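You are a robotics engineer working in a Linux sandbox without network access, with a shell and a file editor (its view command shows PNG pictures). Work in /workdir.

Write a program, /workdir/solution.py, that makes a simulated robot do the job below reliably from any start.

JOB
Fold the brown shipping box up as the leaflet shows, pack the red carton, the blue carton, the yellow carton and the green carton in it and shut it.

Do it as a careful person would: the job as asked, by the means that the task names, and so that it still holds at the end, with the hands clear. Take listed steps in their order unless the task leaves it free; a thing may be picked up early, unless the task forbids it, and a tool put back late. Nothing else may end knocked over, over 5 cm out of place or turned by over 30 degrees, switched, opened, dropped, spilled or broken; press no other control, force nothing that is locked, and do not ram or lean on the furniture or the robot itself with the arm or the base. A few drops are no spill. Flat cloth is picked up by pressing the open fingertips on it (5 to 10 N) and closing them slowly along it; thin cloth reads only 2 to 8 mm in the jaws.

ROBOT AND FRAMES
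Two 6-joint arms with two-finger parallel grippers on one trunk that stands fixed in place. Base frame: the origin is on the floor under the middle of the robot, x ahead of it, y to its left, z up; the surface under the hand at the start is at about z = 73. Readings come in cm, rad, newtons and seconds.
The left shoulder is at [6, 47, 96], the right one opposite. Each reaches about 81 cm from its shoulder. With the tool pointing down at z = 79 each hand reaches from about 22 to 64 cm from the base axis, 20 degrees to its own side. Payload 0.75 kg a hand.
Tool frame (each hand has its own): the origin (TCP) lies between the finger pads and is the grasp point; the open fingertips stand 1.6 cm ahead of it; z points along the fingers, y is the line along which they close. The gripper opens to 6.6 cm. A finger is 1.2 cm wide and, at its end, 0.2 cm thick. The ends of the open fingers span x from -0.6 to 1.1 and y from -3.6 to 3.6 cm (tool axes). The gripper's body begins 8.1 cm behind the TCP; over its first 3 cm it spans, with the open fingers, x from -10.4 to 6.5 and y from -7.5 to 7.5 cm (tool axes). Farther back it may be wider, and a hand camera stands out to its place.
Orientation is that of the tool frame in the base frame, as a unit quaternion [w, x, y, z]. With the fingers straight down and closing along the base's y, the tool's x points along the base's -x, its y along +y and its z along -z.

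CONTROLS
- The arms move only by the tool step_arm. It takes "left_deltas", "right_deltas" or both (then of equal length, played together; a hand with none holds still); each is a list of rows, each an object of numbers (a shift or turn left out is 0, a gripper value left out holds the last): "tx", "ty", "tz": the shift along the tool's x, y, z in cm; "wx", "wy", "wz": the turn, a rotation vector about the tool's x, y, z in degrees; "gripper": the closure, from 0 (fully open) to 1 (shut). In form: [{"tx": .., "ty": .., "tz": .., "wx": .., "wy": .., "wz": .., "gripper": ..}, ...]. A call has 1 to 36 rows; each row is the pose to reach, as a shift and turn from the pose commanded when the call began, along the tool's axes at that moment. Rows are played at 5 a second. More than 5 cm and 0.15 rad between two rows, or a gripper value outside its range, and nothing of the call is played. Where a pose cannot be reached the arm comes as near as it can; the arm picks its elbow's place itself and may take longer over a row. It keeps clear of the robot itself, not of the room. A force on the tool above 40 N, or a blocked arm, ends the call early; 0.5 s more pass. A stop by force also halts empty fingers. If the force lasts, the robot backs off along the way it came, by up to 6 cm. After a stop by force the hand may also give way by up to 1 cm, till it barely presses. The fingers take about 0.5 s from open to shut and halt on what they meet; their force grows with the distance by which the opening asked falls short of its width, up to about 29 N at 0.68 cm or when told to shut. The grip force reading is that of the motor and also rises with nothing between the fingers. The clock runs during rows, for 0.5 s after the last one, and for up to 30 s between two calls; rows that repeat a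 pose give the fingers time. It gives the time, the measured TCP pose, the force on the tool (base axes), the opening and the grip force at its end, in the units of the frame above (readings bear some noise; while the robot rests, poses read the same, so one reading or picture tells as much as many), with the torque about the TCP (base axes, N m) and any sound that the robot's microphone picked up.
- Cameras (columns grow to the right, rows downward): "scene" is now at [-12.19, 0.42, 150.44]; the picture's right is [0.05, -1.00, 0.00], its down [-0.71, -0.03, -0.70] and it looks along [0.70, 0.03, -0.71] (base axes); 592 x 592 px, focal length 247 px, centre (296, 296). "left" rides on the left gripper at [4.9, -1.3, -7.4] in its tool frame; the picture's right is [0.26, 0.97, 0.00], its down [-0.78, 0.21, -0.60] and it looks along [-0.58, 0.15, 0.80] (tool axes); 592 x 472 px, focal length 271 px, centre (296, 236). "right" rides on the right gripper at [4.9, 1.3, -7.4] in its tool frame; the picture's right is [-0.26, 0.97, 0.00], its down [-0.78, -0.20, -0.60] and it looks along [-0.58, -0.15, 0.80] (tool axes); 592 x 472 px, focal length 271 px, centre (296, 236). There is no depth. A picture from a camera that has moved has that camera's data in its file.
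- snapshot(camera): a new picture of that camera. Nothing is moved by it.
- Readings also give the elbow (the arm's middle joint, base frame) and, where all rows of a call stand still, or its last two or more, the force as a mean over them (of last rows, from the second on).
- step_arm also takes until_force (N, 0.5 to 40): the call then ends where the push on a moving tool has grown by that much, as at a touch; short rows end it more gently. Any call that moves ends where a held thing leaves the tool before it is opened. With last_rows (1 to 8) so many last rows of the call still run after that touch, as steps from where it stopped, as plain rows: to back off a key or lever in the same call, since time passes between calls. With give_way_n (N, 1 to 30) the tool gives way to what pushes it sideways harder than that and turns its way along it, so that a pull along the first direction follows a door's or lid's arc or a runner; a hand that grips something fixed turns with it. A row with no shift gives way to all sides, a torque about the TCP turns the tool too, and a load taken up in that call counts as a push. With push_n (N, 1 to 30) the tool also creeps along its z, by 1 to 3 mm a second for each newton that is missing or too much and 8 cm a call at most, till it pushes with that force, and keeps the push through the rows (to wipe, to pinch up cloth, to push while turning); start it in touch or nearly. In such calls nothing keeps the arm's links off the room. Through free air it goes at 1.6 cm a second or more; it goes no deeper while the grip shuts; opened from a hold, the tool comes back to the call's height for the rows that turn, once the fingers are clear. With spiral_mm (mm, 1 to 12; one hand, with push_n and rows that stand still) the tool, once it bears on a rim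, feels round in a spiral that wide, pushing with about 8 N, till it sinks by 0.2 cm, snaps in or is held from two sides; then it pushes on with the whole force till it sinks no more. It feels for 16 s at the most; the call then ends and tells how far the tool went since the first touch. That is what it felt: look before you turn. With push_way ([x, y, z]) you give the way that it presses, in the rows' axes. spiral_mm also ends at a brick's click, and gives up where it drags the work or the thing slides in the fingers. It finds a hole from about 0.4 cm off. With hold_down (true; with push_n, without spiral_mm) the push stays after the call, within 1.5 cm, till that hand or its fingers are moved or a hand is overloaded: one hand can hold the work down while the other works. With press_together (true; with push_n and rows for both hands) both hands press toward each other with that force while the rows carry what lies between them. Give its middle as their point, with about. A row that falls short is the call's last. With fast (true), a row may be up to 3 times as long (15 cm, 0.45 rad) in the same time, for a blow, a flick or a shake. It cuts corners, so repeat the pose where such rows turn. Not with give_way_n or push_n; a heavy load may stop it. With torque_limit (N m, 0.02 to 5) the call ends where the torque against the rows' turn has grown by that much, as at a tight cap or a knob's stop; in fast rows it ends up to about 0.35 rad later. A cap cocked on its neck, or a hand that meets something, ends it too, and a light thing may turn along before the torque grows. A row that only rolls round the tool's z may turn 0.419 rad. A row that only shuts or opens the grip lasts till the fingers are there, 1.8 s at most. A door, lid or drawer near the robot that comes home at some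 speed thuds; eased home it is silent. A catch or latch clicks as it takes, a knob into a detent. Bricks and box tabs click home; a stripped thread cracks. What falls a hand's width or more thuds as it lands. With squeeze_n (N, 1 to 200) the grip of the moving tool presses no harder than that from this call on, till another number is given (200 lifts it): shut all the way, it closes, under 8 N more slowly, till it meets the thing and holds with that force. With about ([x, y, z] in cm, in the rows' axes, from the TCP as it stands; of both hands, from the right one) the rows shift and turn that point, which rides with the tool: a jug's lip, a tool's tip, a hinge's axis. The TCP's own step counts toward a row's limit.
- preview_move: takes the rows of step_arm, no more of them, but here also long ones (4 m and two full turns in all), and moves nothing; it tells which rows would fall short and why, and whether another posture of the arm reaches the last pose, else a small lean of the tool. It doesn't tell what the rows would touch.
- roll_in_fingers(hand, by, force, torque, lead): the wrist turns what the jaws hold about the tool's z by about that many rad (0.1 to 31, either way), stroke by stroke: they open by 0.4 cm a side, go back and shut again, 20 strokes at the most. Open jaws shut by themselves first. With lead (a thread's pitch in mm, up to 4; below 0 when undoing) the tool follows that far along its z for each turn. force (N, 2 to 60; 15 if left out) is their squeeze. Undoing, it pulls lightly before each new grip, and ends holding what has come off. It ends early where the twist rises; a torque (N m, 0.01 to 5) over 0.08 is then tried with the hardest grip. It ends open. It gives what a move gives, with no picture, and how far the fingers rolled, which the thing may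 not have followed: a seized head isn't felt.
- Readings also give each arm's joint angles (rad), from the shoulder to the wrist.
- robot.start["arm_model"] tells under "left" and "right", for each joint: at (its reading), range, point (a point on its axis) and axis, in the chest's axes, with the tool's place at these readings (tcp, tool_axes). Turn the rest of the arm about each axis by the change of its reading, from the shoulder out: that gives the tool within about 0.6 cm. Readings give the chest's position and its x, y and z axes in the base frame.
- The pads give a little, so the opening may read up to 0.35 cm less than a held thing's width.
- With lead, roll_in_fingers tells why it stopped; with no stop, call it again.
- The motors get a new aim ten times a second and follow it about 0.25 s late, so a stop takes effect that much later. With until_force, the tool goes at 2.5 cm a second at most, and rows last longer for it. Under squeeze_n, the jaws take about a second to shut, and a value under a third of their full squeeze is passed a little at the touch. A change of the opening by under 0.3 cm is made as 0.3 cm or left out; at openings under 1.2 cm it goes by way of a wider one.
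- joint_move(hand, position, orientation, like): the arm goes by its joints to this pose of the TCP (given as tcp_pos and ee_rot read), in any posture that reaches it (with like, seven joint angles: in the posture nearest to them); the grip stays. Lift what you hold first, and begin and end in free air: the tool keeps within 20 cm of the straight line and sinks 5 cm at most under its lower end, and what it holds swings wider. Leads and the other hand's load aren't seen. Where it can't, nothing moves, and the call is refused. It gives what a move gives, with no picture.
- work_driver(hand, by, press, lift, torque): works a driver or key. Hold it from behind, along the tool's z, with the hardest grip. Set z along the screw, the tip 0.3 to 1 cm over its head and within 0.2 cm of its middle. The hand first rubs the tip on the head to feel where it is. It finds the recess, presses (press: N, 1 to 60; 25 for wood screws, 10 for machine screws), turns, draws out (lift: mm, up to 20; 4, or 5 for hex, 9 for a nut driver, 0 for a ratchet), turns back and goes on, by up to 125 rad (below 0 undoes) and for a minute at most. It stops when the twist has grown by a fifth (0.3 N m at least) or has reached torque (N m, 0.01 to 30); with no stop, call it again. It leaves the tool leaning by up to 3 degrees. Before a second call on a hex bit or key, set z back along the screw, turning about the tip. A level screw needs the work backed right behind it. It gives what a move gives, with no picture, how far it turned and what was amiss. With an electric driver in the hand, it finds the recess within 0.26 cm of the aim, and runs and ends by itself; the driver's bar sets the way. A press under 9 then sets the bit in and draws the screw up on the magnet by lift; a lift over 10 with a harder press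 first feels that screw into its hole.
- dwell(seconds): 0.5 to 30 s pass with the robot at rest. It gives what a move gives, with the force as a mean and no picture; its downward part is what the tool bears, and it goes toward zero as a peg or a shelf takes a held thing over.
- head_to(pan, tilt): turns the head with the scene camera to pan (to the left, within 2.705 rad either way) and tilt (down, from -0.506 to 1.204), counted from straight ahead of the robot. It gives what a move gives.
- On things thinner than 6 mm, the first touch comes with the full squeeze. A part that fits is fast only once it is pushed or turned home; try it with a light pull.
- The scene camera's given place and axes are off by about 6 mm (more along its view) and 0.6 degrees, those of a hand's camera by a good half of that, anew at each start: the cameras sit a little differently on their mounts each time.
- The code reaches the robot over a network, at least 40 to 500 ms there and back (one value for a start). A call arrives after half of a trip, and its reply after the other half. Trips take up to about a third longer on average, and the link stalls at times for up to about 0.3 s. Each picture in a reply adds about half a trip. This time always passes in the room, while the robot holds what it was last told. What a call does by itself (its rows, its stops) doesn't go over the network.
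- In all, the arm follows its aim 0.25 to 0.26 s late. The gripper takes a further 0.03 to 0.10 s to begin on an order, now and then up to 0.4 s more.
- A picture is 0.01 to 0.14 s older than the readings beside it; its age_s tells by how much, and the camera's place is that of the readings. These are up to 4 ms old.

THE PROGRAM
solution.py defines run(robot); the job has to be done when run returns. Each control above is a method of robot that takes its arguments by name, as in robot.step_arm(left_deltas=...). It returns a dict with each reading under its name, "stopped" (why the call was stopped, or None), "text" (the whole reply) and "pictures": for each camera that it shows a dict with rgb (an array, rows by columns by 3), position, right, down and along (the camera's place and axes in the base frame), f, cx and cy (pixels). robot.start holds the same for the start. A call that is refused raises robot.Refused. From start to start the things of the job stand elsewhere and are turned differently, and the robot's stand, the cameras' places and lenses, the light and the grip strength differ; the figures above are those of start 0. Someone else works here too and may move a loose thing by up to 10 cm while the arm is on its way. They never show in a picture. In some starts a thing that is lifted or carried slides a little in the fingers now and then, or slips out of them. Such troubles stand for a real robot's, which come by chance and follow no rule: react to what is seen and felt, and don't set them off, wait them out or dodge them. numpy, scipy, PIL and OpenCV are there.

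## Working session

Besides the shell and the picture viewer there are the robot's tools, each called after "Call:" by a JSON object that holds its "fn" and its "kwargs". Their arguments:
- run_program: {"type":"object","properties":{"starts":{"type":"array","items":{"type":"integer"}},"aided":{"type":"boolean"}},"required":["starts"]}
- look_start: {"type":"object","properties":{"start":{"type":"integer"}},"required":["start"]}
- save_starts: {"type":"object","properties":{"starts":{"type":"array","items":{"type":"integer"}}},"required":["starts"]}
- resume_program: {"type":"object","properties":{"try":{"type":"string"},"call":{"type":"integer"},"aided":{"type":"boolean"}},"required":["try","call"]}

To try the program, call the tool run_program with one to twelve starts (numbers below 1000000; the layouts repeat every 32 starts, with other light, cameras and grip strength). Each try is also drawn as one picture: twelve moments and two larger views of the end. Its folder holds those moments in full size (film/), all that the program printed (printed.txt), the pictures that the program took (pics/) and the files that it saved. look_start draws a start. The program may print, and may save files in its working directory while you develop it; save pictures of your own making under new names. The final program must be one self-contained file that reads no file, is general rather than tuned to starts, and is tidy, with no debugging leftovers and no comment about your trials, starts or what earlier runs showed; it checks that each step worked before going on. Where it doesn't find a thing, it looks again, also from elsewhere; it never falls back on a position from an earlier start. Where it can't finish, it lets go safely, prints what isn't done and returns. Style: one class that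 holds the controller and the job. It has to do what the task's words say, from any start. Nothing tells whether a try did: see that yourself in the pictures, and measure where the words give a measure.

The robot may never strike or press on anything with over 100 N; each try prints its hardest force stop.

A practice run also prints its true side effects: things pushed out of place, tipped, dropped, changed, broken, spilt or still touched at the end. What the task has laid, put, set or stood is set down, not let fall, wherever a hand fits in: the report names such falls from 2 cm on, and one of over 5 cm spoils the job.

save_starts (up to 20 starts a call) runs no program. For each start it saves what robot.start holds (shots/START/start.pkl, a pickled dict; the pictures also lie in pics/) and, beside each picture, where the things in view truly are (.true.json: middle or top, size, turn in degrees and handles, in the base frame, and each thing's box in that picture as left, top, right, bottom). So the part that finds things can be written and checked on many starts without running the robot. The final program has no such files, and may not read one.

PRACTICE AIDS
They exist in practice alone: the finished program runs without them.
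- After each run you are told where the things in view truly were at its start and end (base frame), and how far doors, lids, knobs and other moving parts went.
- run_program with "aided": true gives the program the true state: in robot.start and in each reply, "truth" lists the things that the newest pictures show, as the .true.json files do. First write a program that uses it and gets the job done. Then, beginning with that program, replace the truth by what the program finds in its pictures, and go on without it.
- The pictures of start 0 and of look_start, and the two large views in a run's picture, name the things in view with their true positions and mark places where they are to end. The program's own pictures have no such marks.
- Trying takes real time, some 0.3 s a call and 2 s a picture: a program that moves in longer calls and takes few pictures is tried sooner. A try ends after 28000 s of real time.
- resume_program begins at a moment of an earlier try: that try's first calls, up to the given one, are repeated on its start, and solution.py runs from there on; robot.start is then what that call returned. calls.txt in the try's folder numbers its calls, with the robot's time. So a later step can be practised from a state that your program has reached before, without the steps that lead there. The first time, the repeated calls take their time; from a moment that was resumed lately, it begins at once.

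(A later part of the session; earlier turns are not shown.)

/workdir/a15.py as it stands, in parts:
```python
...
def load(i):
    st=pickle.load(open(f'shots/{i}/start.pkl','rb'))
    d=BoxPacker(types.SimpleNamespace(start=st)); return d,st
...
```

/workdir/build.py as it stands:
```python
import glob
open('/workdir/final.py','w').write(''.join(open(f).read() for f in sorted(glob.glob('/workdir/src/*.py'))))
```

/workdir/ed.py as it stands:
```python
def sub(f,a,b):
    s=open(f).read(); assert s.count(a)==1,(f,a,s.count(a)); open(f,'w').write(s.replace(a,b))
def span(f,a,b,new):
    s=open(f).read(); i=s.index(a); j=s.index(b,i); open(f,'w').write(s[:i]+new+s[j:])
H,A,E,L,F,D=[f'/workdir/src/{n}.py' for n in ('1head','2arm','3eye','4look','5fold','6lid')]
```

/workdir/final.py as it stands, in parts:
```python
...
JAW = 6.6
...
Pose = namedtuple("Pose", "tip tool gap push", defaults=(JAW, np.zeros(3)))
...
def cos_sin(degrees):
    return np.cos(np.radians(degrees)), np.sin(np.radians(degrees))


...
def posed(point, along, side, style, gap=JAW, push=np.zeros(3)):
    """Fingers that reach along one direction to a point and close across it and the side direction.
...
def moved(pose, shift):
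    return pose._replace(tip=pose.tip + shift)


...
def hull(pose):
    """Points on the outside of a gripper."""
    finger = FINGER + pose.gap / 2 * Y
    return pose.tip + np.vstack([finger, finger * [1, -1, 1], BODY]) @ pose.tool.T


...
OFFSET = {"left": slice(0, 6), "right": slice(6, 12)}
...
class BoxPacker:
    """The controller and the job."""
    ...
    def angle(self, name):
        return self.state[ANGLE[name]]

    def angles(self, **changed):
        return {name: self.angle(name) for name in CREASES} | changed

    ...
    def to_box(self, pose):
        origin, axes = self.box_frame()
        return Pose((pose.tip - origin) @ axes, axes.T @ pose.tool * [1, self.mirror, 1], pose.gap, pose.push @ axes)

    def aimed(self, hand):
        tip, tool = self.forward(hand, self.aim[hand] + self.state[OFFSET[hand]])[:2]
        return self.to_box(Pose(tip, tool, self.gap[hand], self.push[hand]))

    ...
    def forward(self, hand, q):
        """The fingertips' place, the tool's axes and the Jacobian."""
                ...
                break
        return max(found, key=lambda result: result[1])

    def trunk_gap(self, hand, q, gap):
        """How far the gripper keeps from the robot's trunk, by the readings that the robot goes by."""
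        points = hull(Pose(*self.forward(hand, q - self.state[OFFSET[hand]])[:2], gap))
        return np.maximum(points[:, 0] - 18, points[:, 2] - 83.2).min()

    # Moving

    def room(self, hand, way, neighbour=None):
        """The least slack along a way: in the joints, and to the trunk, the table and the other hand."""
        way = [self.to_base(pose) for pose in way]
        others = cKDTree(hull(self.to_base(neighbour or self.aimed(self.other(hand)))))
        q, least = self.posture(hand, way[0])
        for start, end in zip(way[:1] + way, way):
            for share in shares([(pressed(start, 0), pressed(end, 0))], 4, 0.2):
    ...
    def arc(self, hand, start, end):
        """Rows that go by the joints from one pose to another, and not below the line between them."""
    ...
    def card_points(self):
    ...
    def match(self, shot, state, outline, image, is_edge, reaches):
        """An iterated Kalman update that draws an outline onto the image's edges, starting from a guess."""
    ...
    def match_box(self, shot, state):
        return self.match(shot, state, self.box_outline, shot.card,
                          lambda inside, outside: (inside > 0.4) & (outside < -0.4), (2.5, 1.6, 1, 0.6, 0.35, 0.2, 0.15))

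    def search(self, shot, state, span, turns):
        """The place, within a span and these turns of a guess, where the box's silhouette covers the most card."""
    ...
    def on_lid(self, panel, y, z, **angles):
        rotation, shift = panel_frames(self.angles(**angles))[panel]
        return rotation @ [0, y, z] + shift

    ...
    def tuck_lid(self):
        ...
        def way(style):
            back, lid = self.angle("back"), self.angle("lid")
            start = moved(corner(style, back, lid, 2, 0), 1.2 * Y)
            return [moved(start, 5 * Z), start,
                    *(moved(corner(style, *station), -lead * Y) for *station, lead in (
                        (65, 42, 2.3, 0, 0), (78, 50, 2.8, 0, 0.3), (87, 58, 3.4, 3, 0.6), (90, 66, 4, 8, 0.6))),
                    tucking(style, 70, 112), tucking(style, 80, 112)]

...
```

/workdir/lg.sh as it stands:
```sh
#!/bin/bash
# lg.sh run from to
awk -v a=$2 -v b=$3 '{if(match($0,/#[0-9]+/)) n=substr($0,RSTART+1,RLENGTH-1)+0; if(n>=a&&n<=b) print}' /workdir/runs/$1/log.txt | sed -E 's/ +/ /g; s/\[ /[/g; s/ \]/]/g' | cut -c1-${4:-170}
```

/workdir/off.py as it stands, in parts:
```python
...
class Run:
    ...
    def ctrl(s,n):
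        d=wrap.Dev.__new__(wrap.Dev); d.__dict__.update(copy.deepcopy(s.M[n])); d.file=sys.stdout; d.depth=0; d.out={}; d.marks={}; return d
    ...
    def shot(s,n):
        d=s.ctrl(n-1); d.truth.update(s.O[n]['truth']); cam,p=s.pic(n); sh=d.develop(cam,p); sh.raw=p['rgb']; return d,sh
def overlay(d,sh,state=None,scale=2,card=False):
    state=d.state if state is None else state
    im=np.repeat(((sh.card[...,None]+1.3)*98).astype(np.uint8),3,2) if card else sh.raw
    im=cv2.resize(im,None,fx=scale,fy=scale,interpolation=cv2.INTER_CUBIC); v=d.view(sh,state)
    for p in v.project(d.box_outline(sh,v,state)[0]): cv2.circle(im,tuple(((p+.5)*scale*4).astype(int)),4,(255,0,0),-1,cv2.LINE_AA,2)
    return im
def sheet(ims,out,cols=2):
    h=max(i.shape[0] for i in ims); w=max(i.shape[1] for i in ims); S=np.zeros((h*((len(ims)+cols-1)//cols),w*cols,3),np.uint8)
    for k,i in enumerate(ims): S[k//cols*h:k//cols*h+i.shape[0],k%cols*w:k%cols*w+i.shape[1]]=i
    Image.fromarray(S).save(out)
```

```bash
cd /workdir && cat > e1.py <<'E'
from ed import *
span(A,'''        """How far the gripper keeps from the robot's trunk''','    # Moving','''        """How far the gripper keeps from the trunk and the arm's foot, by the readings that the robot goes by."""
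        points = hull(Pose(*self.forward(hand, q - self.state[OFFSET[hand]])[:2], gap))
        foot = np.linalg.norm(points - [*self.model[hand].points[0][:2], 86], axis=1) - 10.5
        return min(np.maximum(points[:, 0] - 18, points[:, 2] - 83.2).min(), foot.min())

''')
E
python3 e1.py; python3 build.py; ./lg.sh 083_start42 640 648 200;  ./lg.sh 083_start53 816 823 200; cat > a13.py <<'E'
from off import *
ims=[]
for run,n in (('083_start42',645),('083_start53',821)):
    R=Run(run); n=max(k for k in R.files if k<=n)
    d,sh=R.shot(n); f=BoxPacker.match_box(d,sh,d.state.copy()); print(n,f.support,f.conflict)
    ims+= [overlay(d,sh,scale=1.3),overlay(d,sh,scale=1.3,card=True)]
sheet(ims,'v.png',2)
E
python3 a13.py
```

```text
 #640 L12 [8.82 -19. 18.92] e[0.04 -0.11 -0.08] F[-4. 3. 0.] w6.6/0 | [39.7 15.1 184.] t0 fr=89 top=86 in=93 bk=41 lid=24? flap=66 nW=89 nfe=90? nbe=90 nwg=96 fW=89 ffe=90 fbe=90? fwg=95?
 > press_front
 > approach left
 option (0, 1) 0.7
 #641 L6 [0.02 -7.79 10.29] e[0.02 -0.09 0.14] F[4. -4. 0.] w5.0/0 | [39.7 15.1 184.] t0 fr=89 top=86 in=93 bk=41 lid=24 flap=66? nW=89 nfe=90? nbe=90 nwg=96? fW=89 ffe=90 fbe=90 fwg=95?
 #642 snap left | [39.7 15.1 184.] t0 fr=89 top=86 in=93 bk=41 lid=24 flap=66? nW=89 nfe=90? nbe=90 nwg=96? fW=89 ffe=90 fbe=90 fwg=95?
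 fit left 109/0 d[0.12 0.08 0.09] dq0.01
 -> err [0.16 -0.43 -0.93] top=89/86 in=90/93 bk=38/41 lid=28/24 flap=69/66
 #643 L26 [0.09 -7.78 9.1] e[0.08 -0.07 -0.05] F[0. 0. -4.] w5.0/0 | [39.7 15.1 184.] t0 fr=89 top=88 in=91 bk=41 lid=24 flap=66? nW=89 nfe=90? nbe=90 nwg=96? fW=89 ffe=90 fbe=90 fwg=95?
 > approach left
 option (12, 1) 0.25
 #644 L12 [0.07 15.45 20.22] e[0.07 -0.05 -0.03] F[5. -10. -2.] w6.6/0 | [39.7 15.1 183.] t0 fr=89? top=88 in=91? bk=38 lid=22 flap=61 nW=89 nfe=90? nbe=90 nwg=96 fW=89 ffe=90? fbe=90 fwg=95
 #645 snap left | [39.7 15.1 183.] t0 fr=89? top=88 in=91? bk=38 lid=22 flap=61 nW=89 nfe=90? nbe=90 nwg=96 fW=89 ffe=90? fbe=90 fwg=95
 fit left 131/75 d[-0.11 -0.18 -0.22] dq0.02
TROUBLE the box is not where it was ['<lambda>', 'tuck_lid', 'approach']
> let_go left right
 #646 L13 [8.81 -18.87 19.02] e[-0.05 -0.04 0.02] F[-4. 3. 0.] w6.6/0 | [39.7 15.1 184.] t0 fr=89 top=88 in=91 bk=40 lid=22? flap=65 nW=89 nfe=90? nbe=90 nwg=96 fW=89 ffe=90 fbe=90? fwg=95?
#647 snap scene | [39.7 15.1 184.] t0 fr=89 top=88 in=91 bk=40 lid=22? flap=65 nW=89 nfe=90? nbe=90 nwg=96 fW=89 ffe=90 fbe=90? fwg=95?
 fit scene 400/0 d[-0.07 -0.13 0.01] dq0.01
 -> err [0.09 -0.56 -0.92] bk=36/40 lid=29/22 fwg=92/95
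> survey left back lid
 #648 L13 [9.77 8.67 24.32] e[0.11 -0.05 0.07] F[0. -7. -0.] w6.6/0 | [39.7 15.1 184.] t0 fr=89? top=88 in=91 bk=40 lid=24 flap=65 nW=89 nfe=90? nbe=90 nwg=96 fW=89? ffe=90? fbe=90 fwg=95
 #816 L6 [0.18 -7.69 9.85] e[0.18 0.01 -0.3] F[4. -4. 2.] w4.9/0 | [39.7 14.2 183.] t0 fr=89 top=89 in=90 bk=41 lid=25 flap=66? nW=89 nfe=90? nbe=90 nwg=94? fW=89 ffe=90 fbe=89 fwg=93?
 #817 snap left | [39.7 14.2 183.] t0 fr=89 top=89 in=90 bk=41 lid=25 flap=66? nW=89 nfe=90? nbe=90 nwg=94? fW=89 ffe=90 fbe=89 fwg=93?
 fit left 91/0 d[0.03 0.07 -0.02] dq0.00
 -> err [0.13 0.29 0.11] flap=77/66
 #818 L26 [-0.02 -7.57 9.07] e[-0.03 0.14 -0.09] F[-0. -1. -3.] w4.9/0 | [39.7 14.2 183.] t0 fr=89 top=90 in=90 bk=41 lid=25 flap=66? nW=89 nfe=90? nbe=90 nwg=94? fW=89 ffe=90 fbe=89 fwg=93?
 > approach left
 option (12, 1) 0.26
 #819 L2 [0.09 -7.61 11.91] e[0.08 0.09 -0.09] F[-0. -0. -4.] w4.9/0 | [39.7 14.2 183.] t0 fr=89 top=90 in=90 bk=41 lid=25 flap=66? nW=89 nfe=90? nbe=90 nwg=94? fW=89 ffe=90 fbe=89 fwg=93?
 #820 L12 [0.18 15.4 20.36] e[0.18 0.15 -0.04] F[6. -11. -3.] w6.6/0 | [39.7 14.2 183.] t0 fr=89? top=90 in=90? bk=38 lid=22 flap=65 nW=89 nfe=90? nbe=90 nwg=94 fW=89 ffe=90? fbe=89 fwg=93
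 #821 snap left | [39.7 14.2 183.] t0 fr=89? top=90 in=90? bk=38 lid=22 flap=65 nW=89 nfe=90? nbe=90 nwg=94 fW=89 ffe=90? fbe=89 fwg=93
 fit left 120/76 d[-0.11 -0.14 -0.1] dq0.02
TROUBLE the box is not where it was ['<lambda>', 'tuck_lid', 'approach']
> let_go left right
 #822 L13 [8.72 -19.06 19.23] e[-0.09 -0.04 0.23] F[-4. 3. 0.] w6.6/0 | [39.7 14.2 183.] t0 fr=89? top=90 in=90 bk=39 lid=23 flap=65 nW=89 nfe=90? nbe=90 nwg=94 fW=89 ffe=90 fbe=89? fwg=93?
#823 snap scene | [39.7 14.2 183.] t0 fr=89? top=90 in=90 bk=39 lid=23 flap=65 nW=89 nfe=90? nbe=90 nwg=94 fW=89 ffe=90 fbe=89? fwg=93?
 fit scene 267/1 d[-0.08 -0.22 0.07] dq0.01
 -> err [0.05 0.07 0.19] bk=34/39 lid=31/23 flap=75/65 nwg=88/94 fwg=89/93
> survey left back lid
645 131 75
821 120 75
```

View /workdir/v.png

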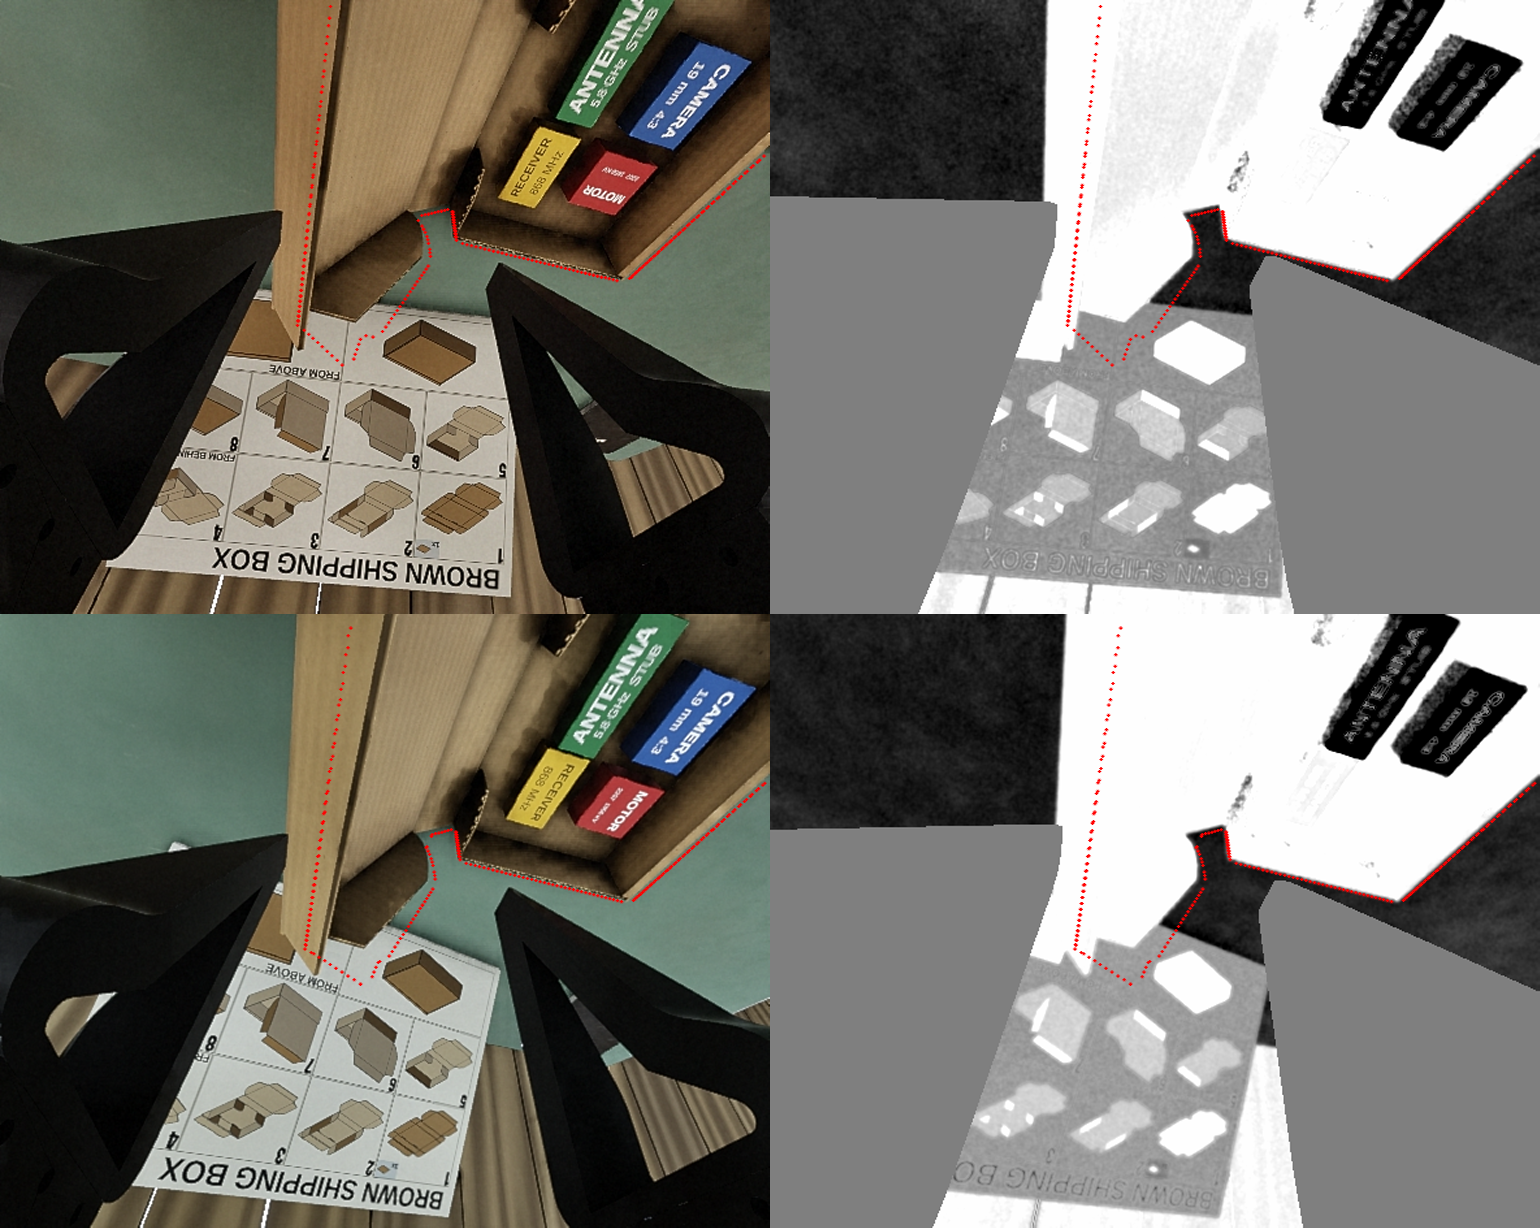

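```bash
cd /workdir && cat > a27.py <<'E'
import re,glob,sys
for f in sorted(glob.glob('runs/08[13]_start*/log.txt')):
    L=open(f).read().split('\n'); o=[]
    for k,l in enumerate(L):
        if l.strip().startswith('> tuck_lid'):
            seg=[x for x in L[k:k+60] if re.match(r'\s*#\d+ [LR]\d',x)]
            for a,b in zip(seg,seg[1:]):
                m=re.search(r'[LR]\d+ \[\s*(\S+)\s+(\S+)\s+(\S+?)\s*\]',b)
                if abs(float(m.group(1)))<1 and float(m.group(2))>8 and float(m.group(3))>17:
                    g=lambda s:re.findall(r'bk=(\d+)\?? lid=(\d+)\?? flap=(\d+)',s)
                    o.append((b.split()[0],g(a),g(b),m.groups())); break
    print(f[5:-8],o)
E
python3 a27.py; cat > a28.py <<'E'
from off import *
R=Run('083_start42'); d=R.ctrl(643); print(d.angles())
goal=R.ctrl(644).aimed('left'); here=d.aimed('left'); ob=cKDTree(d.card_points())
for level in (8,12,17,23,29):
    s,e=(moved(p,max(0,level-p.tip[2])*Z) for p in (here,goal)); rows=d.arc('left',s,e)
    print(level,[ (d.to_box(Pose(*d.forward('left',q)[:2])).tip[1:].round(1).tolist(),round(ob.query(hull(Pose(*d.forward('left',q)[:2],g)))[0].min(),1)) for q,g,_ in rows][-5:])
E
python3 a28.py | sed 's/np.float64//g'
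```

```text
081_start0 []
081_start12 []
081_start16 []
081_start2 []
081_start25 []
081_start7 [('#637', [('40', '23', '65')], [('40', '23', '65')], ('0.12', '15.77', '19.93'))]
083_start33 []
083_start35 [('#652', [('41', '24', '66')], [('41', '24', '66')], ('0.14', '15.25', '23.01'))]
083_start36 [('#673', [('41', '24', '66')], [('41', '24', '66')], ('0.06', '15.43', '20.41'))]
083_start37 [('#606', [('41', '24', '66')], [('41', '23', '66')], ('0.08', '15.43', '20.28'))]
083_start38 [('#634', [('41', '24', '66')], [('40', '24', '66')], ('0.11', '15.72', '20.28'))]
083_start40 [('#657', [('41', '24', '70')], [('41', '24', '70')], ('-0.05', '15.36', '22.95'))]
083_start41 [('#655', [('41', '24', '70')], [('41', '24', '70')], ('0.21', '15.61', '20.19'))]
083_start42 [('#644', [('41', '24', '66')], [('38', '22', '61')], ('0.07', '15.45', '20.22')), ('#655', [('40', '24', '65')], [('40', '24', '65')], ('-0.', '15.69', '20.25'))]
083_start50 []
083_start53 [('#820', [('41', '25', '66')], [('38', '22', '65')], ('0.18', '15.4', '20.36')), ('#831', [('39', '23', '65')], [('39', '23', '65')], ('-0.01', '16.27', '19.94'))]
083_start58 [('#647', [('41', '24', '70')], [('41', '24', '70')], ('0.25', '15.62', '22.99'))]
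083_start62 [('#666', [('42', '25', '65')], [('42', '25', '65')], ('-0.06', '14.77', '22.69'))]
{'front': (89.93974989191238), 'top': (89.4660338066361), 'inner': (89.5), 'back': (37.9222580605405), 'lid': (27.509894703365568), 'flap': (68.85335304043247), 'near wall': (89.66145423900555), 'near front ear': (89.40648812974109), 'near back ear': (89.4989034033431), 'near wing': (96.17951638066329), 'far wall': (89.40709868192937), 'far front ear': (89.36078154418276), 'far back ear': (89.48847267087226), 'far wing': (93.82213380631963)}
8 [([9.2, 16.6], (1.4)), ([11.0, 17.6], (0.7)), ([12.8, 18.5], (0.3)), ([14.3, 19.5], (1.1)), ([15.5, 20.2], (2.5))]
12 [([8.9, 17.7], (2.2)), ([10.7, 18.4], (0.9)), ([12.5, 19.1], (0.2)), ([14.1, 19.7], (1.0)), ([15.5, 20.2], (2.5))]
17 [([8.4, 19.8], (3.6)), ([10.3, 20.0], (1.8)), ([12.2, 20.1], (0.3)), ([13.9, 20.2], (1.3)), ([15.5, 20.2], (2.5))]
23 []
29 []
```

```bash
cd /workdir && cat > a28.py <<'E'
from off import *
for run,n in (('083_start42',643),('083_start53',818),('083_start36',671),('083_start40',655),('083_start37',604)):
  R=Run(run); d=R.ctrl(n); here=d.aimed(d.fore); ob=cKDTree(d.card_points())
  def corner(style, back, lid, behind, tilt, gap=JAW, down=0):
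            c, s = cos_sin(tilt)
            point = d.on_lid("lid", 28.25 - behind, 0, back=back, lid=lid)
            return posed(point - (Y * c + Z * s) * gap / 2, Y * s - Z * c, X, style, gap, -down * Z)
  for style in ((0,1),(12,1)):
   o=''
   for tilt,up in ((0,5),(15,8),(25,8),(20,9)):
    goal=moved(corner(style,d.angle('back'),d.angle('lid'),2,tilt),1.2*Y+up*Z); cl=[]
    for level in (8,12,17,23,29):
        s,e=(moved(p,max(0,level-p.tip[2])*Z) for p in (here,goal)); rows=d.arc(d.fore,s,e)
        if rows: cl.append(min(ob.query(hull(Pose(*d.forward(d.fore,q)[:2],g)))[0].min() for q,g,_ in rows))
    o+=f' | {tilt},{up} room {d.room(d.fore,[goal]):.2f} {np.round(cl,1)}'
   print(run[9:],style,o)
E
python3 a28.py
```

```text
42 (0, 1)  | 0,5 room -11.86 [] | 15,8 room 0.43 [0.7 1.2 2.3 3.9] | 25,8 room 0.57 [1.1 1.6 2.3 3.2 8.2] | 20,9 room 0.51 [1.4 2.  3.  3.6 8.5]
42 (12, 1)  | 0,5 room 0.25 [0.3 0.2 0.2] | 15,8 room 0.56 [1.2 1.6 2.3 3.6 8.7] | 25,8 room 0.67 [1.3 1.6 2.2 3.2 8.1] | 20,9 room 0.63 [1.6 2.2 3.1 3.6 8.4]
53 (0, 1)  | 0,5 room -12.23 [] | 15,8 room 0.44 [0.9 1.5 2.6 3.7] | 25,8 room 0.58 [1.  1.5 2.4 3.1 8.3] | 20,9 room 0.52 [1.6 2.2 3.2 3.5 8.6]
53 (12, 1)  | 0,5 room 0.26 [0.1 0.5 0.5] | 15,8 room 0.57 [1.  1.5 2.5 3.7 8.8] | 25,8 room 0.68 [1.1 1.6 2.4 3.  8.2] | 20,9 room 0.64 [1.6 2.2 3.1 3.5 8.5]
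36 (0, 1)  | 0,5 room -12.07 [] | 15,8 room 0.45 [2.1 2.8 4.4 5.1] | 25,8 room 0.58 [ 2.5  3.2  3.3  4.4 10.2] | 20,9 room 0.52 [ 2.8  3.6  4.8  4.8 10.5]
36 (12, 1)  | 0,5 room 0.29 [0.5 1.  2.5] | 15,8 room 0.58 [ 2.5  3.1  4.2  4.9 10.7] | 25,8 room 0.68 [ 2.5  3.1  3.3  4.3 10.1] | 20,9 room 0.64 [ 3.   3.7  4.8  4.8 10.4]
40 (0, 1)  | 0,5 room -12.40 [] | 15,8 room 0.45 [0.8 1.4 2.5 3.8] | 25,8 room 0.58 [1.1 1.5 2.5 3.2 8.2] | 20,9 room 0.53 [1.5 2.1 3.1 3.5 8.6]
40 (12, 1)  | 0,5 room 0.30 [0.3 0.2 0.3 3.8] | 15,8 room 0.58 [1.1 1.5 2.5 3.7 8.8] | 25,8 room 0.69 [1.2 1.7 2.5 3.1 8.1] | 20,9 room 0.64 [1.6 2.2 3.1 3.5 8.5]
37 (0, 1)  | 0,5 room -11.86 [] | 15,8 room 0.44 [0.7 1.1 2.2 3.8] | 25,8 room 0.58 [1.3 1.5 2.1 3.3 8. ] | 20,9 room 0.52 [1.4 1.9 2.9 3.6 8.4]
37 (12, 1)  | 0,5 room 0.28 [0.2 0.2 0.3] | 15,8 room 0.57 [1.2 1.5 2.1 3.3 8.6] | 25,8 room 0.68 [1.1 1.4 2.  3.2 7.9] | 20,9 room 0.64 [1.7 2.2 2.9 3.6 8.3]
```

```bash
cd /workdir && cat > e1.py <<'E'
from ed import *
sub(D,'''            start = moved(corner(style, back, lid, 2, 0), 1.2 * Y)
            return [moved(start, 5 * Z), start,
''','''            high, start = (moved(corner(style, back, lid, 2, tilt), 1.2 * Y) for tilt in (20, 0))
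            return [moved(high, 9 * Z), moved(start, 4.5 * Z), start,
''')
E
python3 e1.py; ./lg.sh 083_start33 104 118 190; grep -h "!!" runs/083_start*/log.txt | sed -E 's/[0-9.]+//g' | cut -c1-110 | sort | uniq -c | sort -rn | head; grep -c TROUBLE runs/083_start*/log.txt | tr '\n' ' '
```

```text
 #104 R10 [12.65 36.1 18.96] e[0.07 0.12 -0.04] F[-4. -3. -1.] w6.6/0 | [45. 2.3 179.] t0 nW=25
> survey left near wall
 #105 L14 [2.06 0.38 24.05] e[0.11 -0.01 0.01] F[7. -11. -4.] w6.6/0 | [45. 2.3 179.] t0 nW=25
 #106 snap left | [45. 2.3 179.] t0 nW=25
 fit left 170/0 d[1.55 -0.41 0.3] dq0.04
 -> err [-0.11 -0.01 0.07] nW=20/25
 #107 L5 [13.67 0.36 20.01] e[0.2 -0.03 -0.17] F[-2. 9. -1.] w6.6/0 | [45. 2.3 179.] t0 nW=25
 #108 snap left | [45. 2.3 179.] t0 nW=25
 fit left 209/0 d[-0.1 0.05 0.] dq0.09
 -> err [-0.2 0.04 0.07] 
 fit left 170/0 d[0.01 -0.01 0.06] dq0.06
 -> err [-0.19 0.03 0.13] 
@@ 108 raising the near wall | err [-0.19 0.03 0.13] 
> bite left near wall -5 4.78 140
 > approach left
 option (35, 42) 0.24
 #109 L16 [11.47 -5. 8.61] e[-0.01 0.01 0.01] F[-1. 2. 2.] w6.6/0 | [45. 2.3 179.] t0 nW=25
 #110 snap left | [45. 2.3 179.] t0 nW=25
 fit left 144/0 d[0.16 0.04 -0.29] dq0.09
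 -> err [-0.03 0.07 -0.17] 
 #111 L7 [11.38 -5.11 1.3] e[-0.09 -0.11 0.1] F[3. -3. 3.] w6.6/0 | [45. 2.3 179.] t0 nW=25
 #112 L5 [11.36 -5.32 0.14] e[-0.11 -0.32 -0.46] F[3. -3. 15.] w6.6/0 | [45. 2.3 179.] t0 nW=25
 #113 L3 [10.93 -5.26 0.19] e[-0.12 -0.25 -0.41] F[4. 0. 12.] w5.6/7 | [45.1 2.3 180.] t0 nW=26
 #114 L36 [9.96 -5.17 1.52] e[0.22 -0.16 -0.59] F[10. -4. 19.] w4.4/2 | [45.6 2.4 181.] t0 nW=71
 #115 L4 [9.64 -5.04 1.72] e[-0.1 -0.03 -0.4] F[2. -1. 5.] w4.2/0 | [46.4 2.2 180.] t0 nW=64
 !! 115 stopped in row 4 (left hand): the force on the tool passed its limit at 40 N (the readings are from after the stop); the commanded pose is now the mea []
TROUBLE stopped in row 4 (left hand): the force on the tool passed its limit at 40 N (the readings are from after the stop); the commanded pose is now the measured one ['step', 'bite', 'go',
> let_go left right
 #116 L3 [9.72 -5.05 1.7] e[0.07 -0.01 -0.01] F[1. -1. 1.] w4.3/1 | [46.5 2.2 180.] t0 nW=62
 #117 L3 [7.48 -6.76 7.85] e[-0.39 0.17 0.72] F[1. -0. -4.] w4.2/0 | [46.7 2.2 180.] t0 nW=36
 #118 L1 [7.32 -6.78 8.68] e[-0.56 0.16 0.68] F[-5. 3. -4.] w4.2/0 | [46.7 2.2 180.] t0 nW=36
     11    !!   ['heard: click, click']
      9    !!  stopped in row  (left hand): the held thing left the tool; the commanded pose is now the measured one [
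      4    !!   ["left hand out of reach, approached as far as the arm can: row  (row : the arm would meet the robot's
      2    !!  stopped in row  (right hand): the held thing left the tool; the commanded pose is now the measured one 
      2     !!  stopped in row  (left hand): the held thing left the tool; the commanded pose is now the measured one 
      1    !!  stopped in row  (left hand): the force on the tool passed its limit at  N (the readings are from after 
      1     !!  stopped in row  (right hand): the held thing left the tool; the commanded pose is now the measured one
runs/083_start33/log.txt:6 runs/083_start35/log.txt:0 runs/083_start36/log.txt:0 runs/083_start37/log.txt:0 runs/083_start38/log.txt:0 runs/083_start40/log.txt:0 runs/083_start41/log.txt:0 runs/083_start42/log.txt:1 runs/083_start50/log.txt:0 runs/083_start53/log.txt:2 runs/083_start58/log.txt:0 runs/083_start62/log.txt:0 
```

```bash
cd /workdir && for f in runs/083_start*/log.txt; do echo -n "${f:14:2}: "; grep -E "@@" $f | grep -v "moving the box" | sed -E 's/^ *@@ [0-9]+ //; s/ \|.*//' | uniq -c | awk '$1>1{n=$1; $1=""; printf "%s×%s;", $0, n}' | sed 's/ the / /g; s/raising/r/g; s/folding/f/g'; echo " mv $(grep -c '@@ [0-9]* moving the box' $f)"; done
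```

```text
33:  r near wall×5; r far wall×5; rolling front wall×3; packing cartons×2; packing red carton×4; mv 8
35:  r near wall×5; r far wall×5; rolling front wall×3; packing cartons×2; shutting lid×3; mv 10
36:  moving yellow carton aside×2; r near wall×5; r far wall×5; rolling front wall×3; packing cartons×2; shutting lid×3; mv 10
37:  r near wall×5; r far wall×4; rolling front wall×3; packing cartons×2; shutting lid×3; mv 9
38:  r near wall×5; r far wall×5; rolling front wall×3; packing cartons×2; shutting lid×3; mv 9
40:  r near wall×5; r far wall×6; rolling front wall×3; packing cartons×2; shutting lid×3; mv 9
41:  r near wall×5; r far wall×5; rolling front wall×3; packing cartons×2; shutting lid×3; mv 10
42:  r near wall×5; r far wall×5; rolling front wall×3; packing cartons×2; shutting lid×4; mv 10
50:  mv 0
53:  moving green carton aside×2; r near wall×5; r far wall×5; rolling front wall×3; packing cartons×2; packing green carton×4; packing green carton×2; shutting lid×4; mv 10
58:  r near wall×5; r far wall×6; rolling front wall×3; packing cartons×2; shutting lid×3; mv 10
62:  r near wall×5; r far wall×5; rolling front wall×3; packing cartons×2; packing green carton×2; shutting lid×3; mv 10
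```

```bash
cd /workdir && grep -nE "^ +yellow|@@ [0-9]+ moving the yellow" runs/083_start36/log.txt | head -12 | cut -c1-120; grep -nE "^ +green|@@ [0-9]+ packing the green" runs/083_start62/log.txt | tail -9| cut -c1-120; python3 - <<'E'
import pickle,glob,numpy as np
for f in sorted(glob.glob('runs/08[13]_start*/marks.pkl')):
    O=pickle.load(open(f,'rb'))['out']; last={}; o=[]
    for n in sorted(O):
        for k,t in O[n]['truth'].items():
            if 'carton' in k or k=='box':
                c=np.array(t['centre'])
                if k in last and np.linalg.norm(c-last[k])>1.5:
                    r=O[n]['reading']; near=[np.linalg.norm(np.array(O[m]['reading'][h+'_tcp_pos'])-(c if m==n else last[k])) for m in range(max(1,lastn[k]),n+1) for h in('left','right') if m in O and h+'_tcp_pos' in O[m]['reading']]
                    if near and min(near)>(6 if 'carton' in k else 22): o.append((n,k,last[k].tolist(),c.tolist(),round(min(near))))
                last[k]=c; lastn=globals().setdefault('lastn',{}); lastn[k]=n
    print(f[5:-10],o)
E
```

```text
80:   yellow 0.88 [ 61.83 -25.95 139.83] true [61.6, -26.4, 73.9] -39.0 t0
141:@@ 72 moving the yellow carton aside | err [0.51 0.11 0.6 ] 
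151:   yellow 0.89 [ 62.21 -26.32 143.2 ] true [61.6, -26.4, 73.9] -39.0 t0
163:    yellow 0.89 [ 66.27 -33.81 137.01] true [66.1, -34.4, 73.9] -42.0 t0
164:@@ 85 moving the yellow carton aside | err [0.51 0.11 0.6 ] 
174:   yellow 0.91 [ 66.83 -34.52 138.74] true [66.1, -34.4, 73.9] -42.0 t0
185:   yellow 0.84 [ 52.28 -46.2  158.34] true [51.1, -46.2, 73.9] -24.0 t0
192:   yellow 0.84 [ 51.94 -45.98 151.96] true [51.1, -46.2, 73.9] -24.0 t0
1131:   yellow 0.89 [ 51.73 -46.26 158.97] true [51.1, -46.2, 73.9] -24.0 t0
1187:   yellow 0.90 [ 51.7  -46.   154.53] true [51.1, -46.2, 73.9] -24.0 t0
1198:   yellow 0.93 [42.58 -2.24 -0.75] true [41.9, -2.3, 74.2] 0.0 t0
1226:  yellow 0.87 [42.27 -2.56  1.92] true [41.9, -2.3, 74.2] 0.0 t0
100:   green 0.93 [ 47.59 -47.54 129.29] true [47.6, -47.6, 74.1] -50.0 t0
1085:   green 0.97 [ 47.51 -47.55 129.95] true [47.6, -47.6, 74.1] -50.0 t0
1154:@@ 582 packing the green carton | err [ 0.07 -0.12  0.28] 
1163:   green 0.94 [ 47.64 -47.48 129.94] true [47.6, -47.6, 74.1] -50.0 t0
1180:    green 0.93 [ 41.08 -40.77 130.84] true [41.2, -40.9, 74.1] -49.0 t0
1182:@@ 599 packing the green carton | err [ 0.07 -0.12  0.29] 
1191:   green 0.94 [ 41.07 -40.76 130.48] true [41.2, -40.9, 74.1] -49.0 t0
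1202:   green 0.98 [34.07 -2.32  0.6 ] true [33.9, -2.4, 74.4] 0.0 t0
1209:  green 0.95 [33.86 -2.69  1.09] true [33.9, -2.4, 74.4] 0.0 t0
081_start0 []
081_start12 [(626, 'red carton', [41.2, 1.7, 74.5], [43.3, -1.7, 74.5], 11), (626, 'blue carton', [35.3, 1.8, 74.5], [37.3, -1.5, 74.5], 11), (626, 'yellow carton', [42.3, -4.0, 74.2], [44.3, -7.5, 74.2], 7), (626, 'green carton', [34.3, -4.2, 74.4], [36.2, -7.5, 74.4], 7)]
081_start16 [(46, 'blue carton', [55.9, 27.8, 74.2], [62.7, 30.8, 74.2], 8), (632, 'yellow carton', [42.1, -2.6, 74.2], [44.3, 0.9, 74.2], 11), (632, 'green carton', [34.3, -2.8, 74.4], [36.5, 0.5, 74.4], 11)]
081_start2 []
081_start25 []
081_start7 [(571, 'red carton', [41.0, 1.8, 74.5], [43.1, -1.4, 74.5], 11), (571, 'blue carton', [34.8, 2.0, 74.5], [37.0, -1.1, 74.5], 12), (571, 'yellow carton', [41.9, -4.2, 74.2], [44.0, -7.4, 74.2], 7), (571, 'green carton', [34.4, -4.0, 74.4], [36.4, -7.1, 74.4], 7), (630, 'red carton', [43.5, -1.9, 74.5], [43.3, -12.0, 74.5], 12), (630, 'blue carton', [37.4, -1.5, 74.5], [37.1, -11.5, 74.5], 12), (630, 'yellow carton', [44.2, -7.9, 74.2], [44.0, -18.0, 74.2], 7), (630, 'green carton', [36.7, -7.5, 74.4], [36.4, -17.6, 74.4], 7), (646, 'green carton', [36.4, -17.3, 74.4], [36.2, -18.8, 74.4], 8)]
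083_start33 []
083_start35 [(608, 'red carton', [40.9, 3.4, 74.5], [43.2, 6.6, 74.5], 6), (608, 'blue carton', [34.8, 3.6, 74.5], [37.0, 6.7, 74.5], 6), (608, 'yellow carton', [41.9, -2.3, 74.2], [44.3, 0.9, 74.2], 12), (608, 'green carton', [33.9, -2.4, 74.4], [36.3, 0.7, 74.4], 12), (641, 'red carton', [43.4, 7.0, 74.5], [43.1, 17.5, 74.5], 6), (641, 'blue carton', [37.2, 7.0, 74.5], [36.9, 17.4, 74.5], 6), (641, 'yellow carton', [44.6, 1.3, 74.2], [44.3, 11.7, 74.2], 12), (641, 'green carton', [36.6, 0.9, 74.4], [36.4, 11.3, 74.4], 12)]
083_start36 [(79, 'yellow carton', [61.6, -26.4, 73.9], [64.5, -31.7, 73.9], 6), (80, 'yellow carton', [64.5, -31.7, 73.9], [66.1, -34.4, 73.9], 6), (629, 'red carton', [40.8, 3.4, 74.5], [42.8, 6.8, 74.5], 6), (629, 'blue carton', [34.5, 3.5, 74.5], [36.6, 6.8, 74.5], 7), (629, 'yellow carton', [41.9, -2.4, 74.2], [44.1, 1.0, 74.2], 12), (629, 'green carton', [33.5, -2.6, 74.4], [35.7, 0.6, 74.4], 12), (662, 'red carton', [43.1, 7.1, 74.5], [42.6, 17.7, 74.5], 6), (662, 'blue carton', [36.9, 6.9, 74.5], [36.4, 17.6, 74.5], 6), (662, 'yellow carton', [44.5, 1.3, 74.2], [44.0, 11.9, 74.2], 12), (662, 'green carton', [36.1, 0.7, 74.4], [35.6, 11.4, 74.4], 12)]
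083_start37 [(562, 'red carton', [41.0, 3.7, 74.5], [43.3, 7.2, 74.5], 7), (562, 'blue carton', [34.5, 3.8, 74.5], [36.8, 7.1, 74.5], 7), (562, 'yellow carton', [41.6, -2.1, 74.2], [44.1, 1.4, 74.2], 12), (562, 'green carton', [33.9, -2.5, 74.4], [36.4, 0.8, 74.4], 13), (595, 'red carton', [43.6, 7.5, 74.5], [42.9, 18.1, 74.5], 7), (595, 'blue carton', [37.1, 7.3, 74.5], [36.4, 17.8, 74.5], 7), (595, 'yellow carton', [44.4, 1.7, 74.2], [43.8, 12.3, 74.2], 12), (595, 'green carton', [36.8, 1.0, 74.4], [36.1, 11.6, 74.4], 13)]
083_start38 [(590, 'red carton', [40.7, 3.2, 74.5], [42.9, 6.5, 74.5], 6), (590, 'blue carton', [34.3, 3.2, 74.5], [36.5, 6.4, 74.5], 6), (590, 'yellow carton', [41.7, -2.7, 74.2], [44.0, 0.7, 74.2], 12), (590, 'green carton', [33.9, -3.0, 74.4], [36.3, 0.2, 74.4], 12), (623, 'red carton', [43.1, 6.8, 74.5], [42.7, 17.3, 74.5], 6), (623, 'blue carton', [36.8, 6.5, 74.5], [36.4, 17.0, 74.5], 6), (623, 'yellow carton', [44.3, 0.9, 74.2], [44.0, 11.5, 74.2], 12), (623, 'green carton', [36.6, 0.3, 74.4], [36.3, 10.8, 74.4], 12)]
083_start40 [(612, 'red carton', [41.7, 1.8, 74.5], [43.8, -1.4, 74.5], 11), (612, 'blue carton', [35.5, 2.1, 74.5], [37.6, -1.0, 74.5], 11), (612, 'yellow carton', [42.6, -4.1, 74.2], [44.6, -7.3, 74.2], 7), (612, 'green carton', [35.1, -3.8, 74.4], [37.1, -7.0, 74.4], 6), (646, 'red carton', [44.3, -1.7, 74.5], [43.7, -12.3, 74.5], 11), (646, 'blue carton', [38.1, -1.2, 74.5], [37.4, -11.8, 74.5], 11), (646, 'yellow carton', [45.0, -7.6, 74.2], [44.3, -18.2, 74.2], 7), (646, 'green carton', [37.5, -7.1, 74.4], [36.8, -17.7, 74.4], 6)]
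083_start41 [(611, 'red carton', [40.9, 3.6, 74.5], [43.3, 6.9, 74.5], 6), (611, 'blue carton', [34.8, 3.5, 74.5], [37.2, 6.7, 74.5], 6), (611, 'yellow carton', [42.0, -2.4, 74.2], [44.4, 0.9, 74.2], 12), (611, 'green carton', [34.1, -2.4, 74.4], [36.6, 0.7, 74.4], 12), (644, 'red carton', [43.6, 7.1, 74.5], [43.0, 17.7, 74.5], 6), (644, 'blue carton', [37.5, 6.9, 74.5], [36.9, 17.4, 74.5], 6), (644, 'yellow carton', [44.8, 1.2, 74.2], [44.3, 11.8, 74.2], 12), (644, 'green carton', [37.0, 0.9, 74.4], [36.5, 11.4, 74.4], 12)]
083_start42 [(601, 'red carton', [40.8, 3.8, 74.5], [43.0, 7.1, 74.5], 7), (601, 'blue carton', [34.5, 4.0, 74.5], [36.7, 7.2, 74.5], 7), (601, 'yellow carton', [41.6, -2.1, 74.2], [43.9, 1.3, 74.2], 12), (601, 'green carton', [33.8, -2.0, 74.4], [36.2, 1.1, 74.4], 12), (634, 'red carton', [43.3, 7.6, 74.5], [42.7, 17.9, 74.5], 7), (634, 'blue carton', [37.0, 7.6, 74.5], [36.4, 17.9, 74.5], 6), (634, 'yellow carton', [44.4, 1.8, 74.2], [43.8, 12.2, 74.2], 12), (634, 'green carton', [36.6, 1.6, 74.4], [36.0, 11.9, 74.4], 12)]
083_start50 []
083_start53 [(776, 'red carton', [41.1, 3.2, 74.5], [42.8, 6.4, 74.5], 7), (776, 'blue carton', [34.8, 3.3, 74.5], [36.6, 6.3, 74.5], 7), (776, 'yellow carton', [41.6, -2.7, 74.2], [43.5, 0.6, 74.2], 12), (776, 'green carton', [34.4, -2.5, 74.4], [36.3, 0.6, 74.4], 12), (809, 'red carton', [43.3, 6.8, 74.5], [42.8, 17.3, 74.5], 6), (809, 'blue carton', [37.1, 6.7, 74.5], [36.6, 17.1, 74.5], 6), (809, 'yellow carton', [44.0, 0.9, 74.2], [43.7, 11.5, 74.2], 12), (809, 'green carton', [36.8, 0.9, 74.4], [36.5, 11.3, 74.4], 12)]
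083_start58 [(603, 'red carton', [40.7, 3.4, 74.5], [43.2, 7.1, 74.5], 6), (603, 'blue carton', [34.4, 3.3, 74.5], [36.9, 6.9, 74.5], 6), (603, 'yellow carton', [41.6, -2.4, 74.2], [44.2, 1.3, 74.2], 11), (603, 'green carton', [33.9, -2.5, 74.4], [36.5, 1.1, 74.4], 11), (636, 'red carton', [43.2, 7.4, 74.5], [42.8, 18.0, 74.5], 6), (636, 'yellow carton', [44.4, 1.6, 74.2], [44.0, 12.2, 74.2], 12), (636, 'green carton', [36.7, 1.2, 74.4], [36.3, 11.9, 74.4], 11)]
083_start62 [(587, 'green carton', [47.6, -47.6, 74.1], [41.2, -40.9, 74.1], 10), (622, 'red carton', [41.3, 3.5, 74.5], [43.5, 6.8, 74.5], 6), (622, 'blue carton', [34.9, 3.7, 74.5], [37.1, 6.9, 74.5], 6), (622, 'yellow carton', [41.7, -2.5, 74.2], [44.0, 0.8, 74.2], 12), (622, 'green carton', [34.0, -2.6, 74.4], [36.2, 0.7, 74.4], 12), (655, 'red carton', [43.8, 7.3, 74.5], [43.3, 17.7, 74.5], 6), (655, 'blue carton', [37.3, 7.2, 74.5], [36.8, 17.7, 74.5], 6), (655, 'yellow carton', [44.4, 1.2, 74.2], [43.9, 11.7, 74.2], 12), (655, 'green carton', [36.6, 0.9, 74.4], [36.1, 11.4, 74.4], 12)]
```

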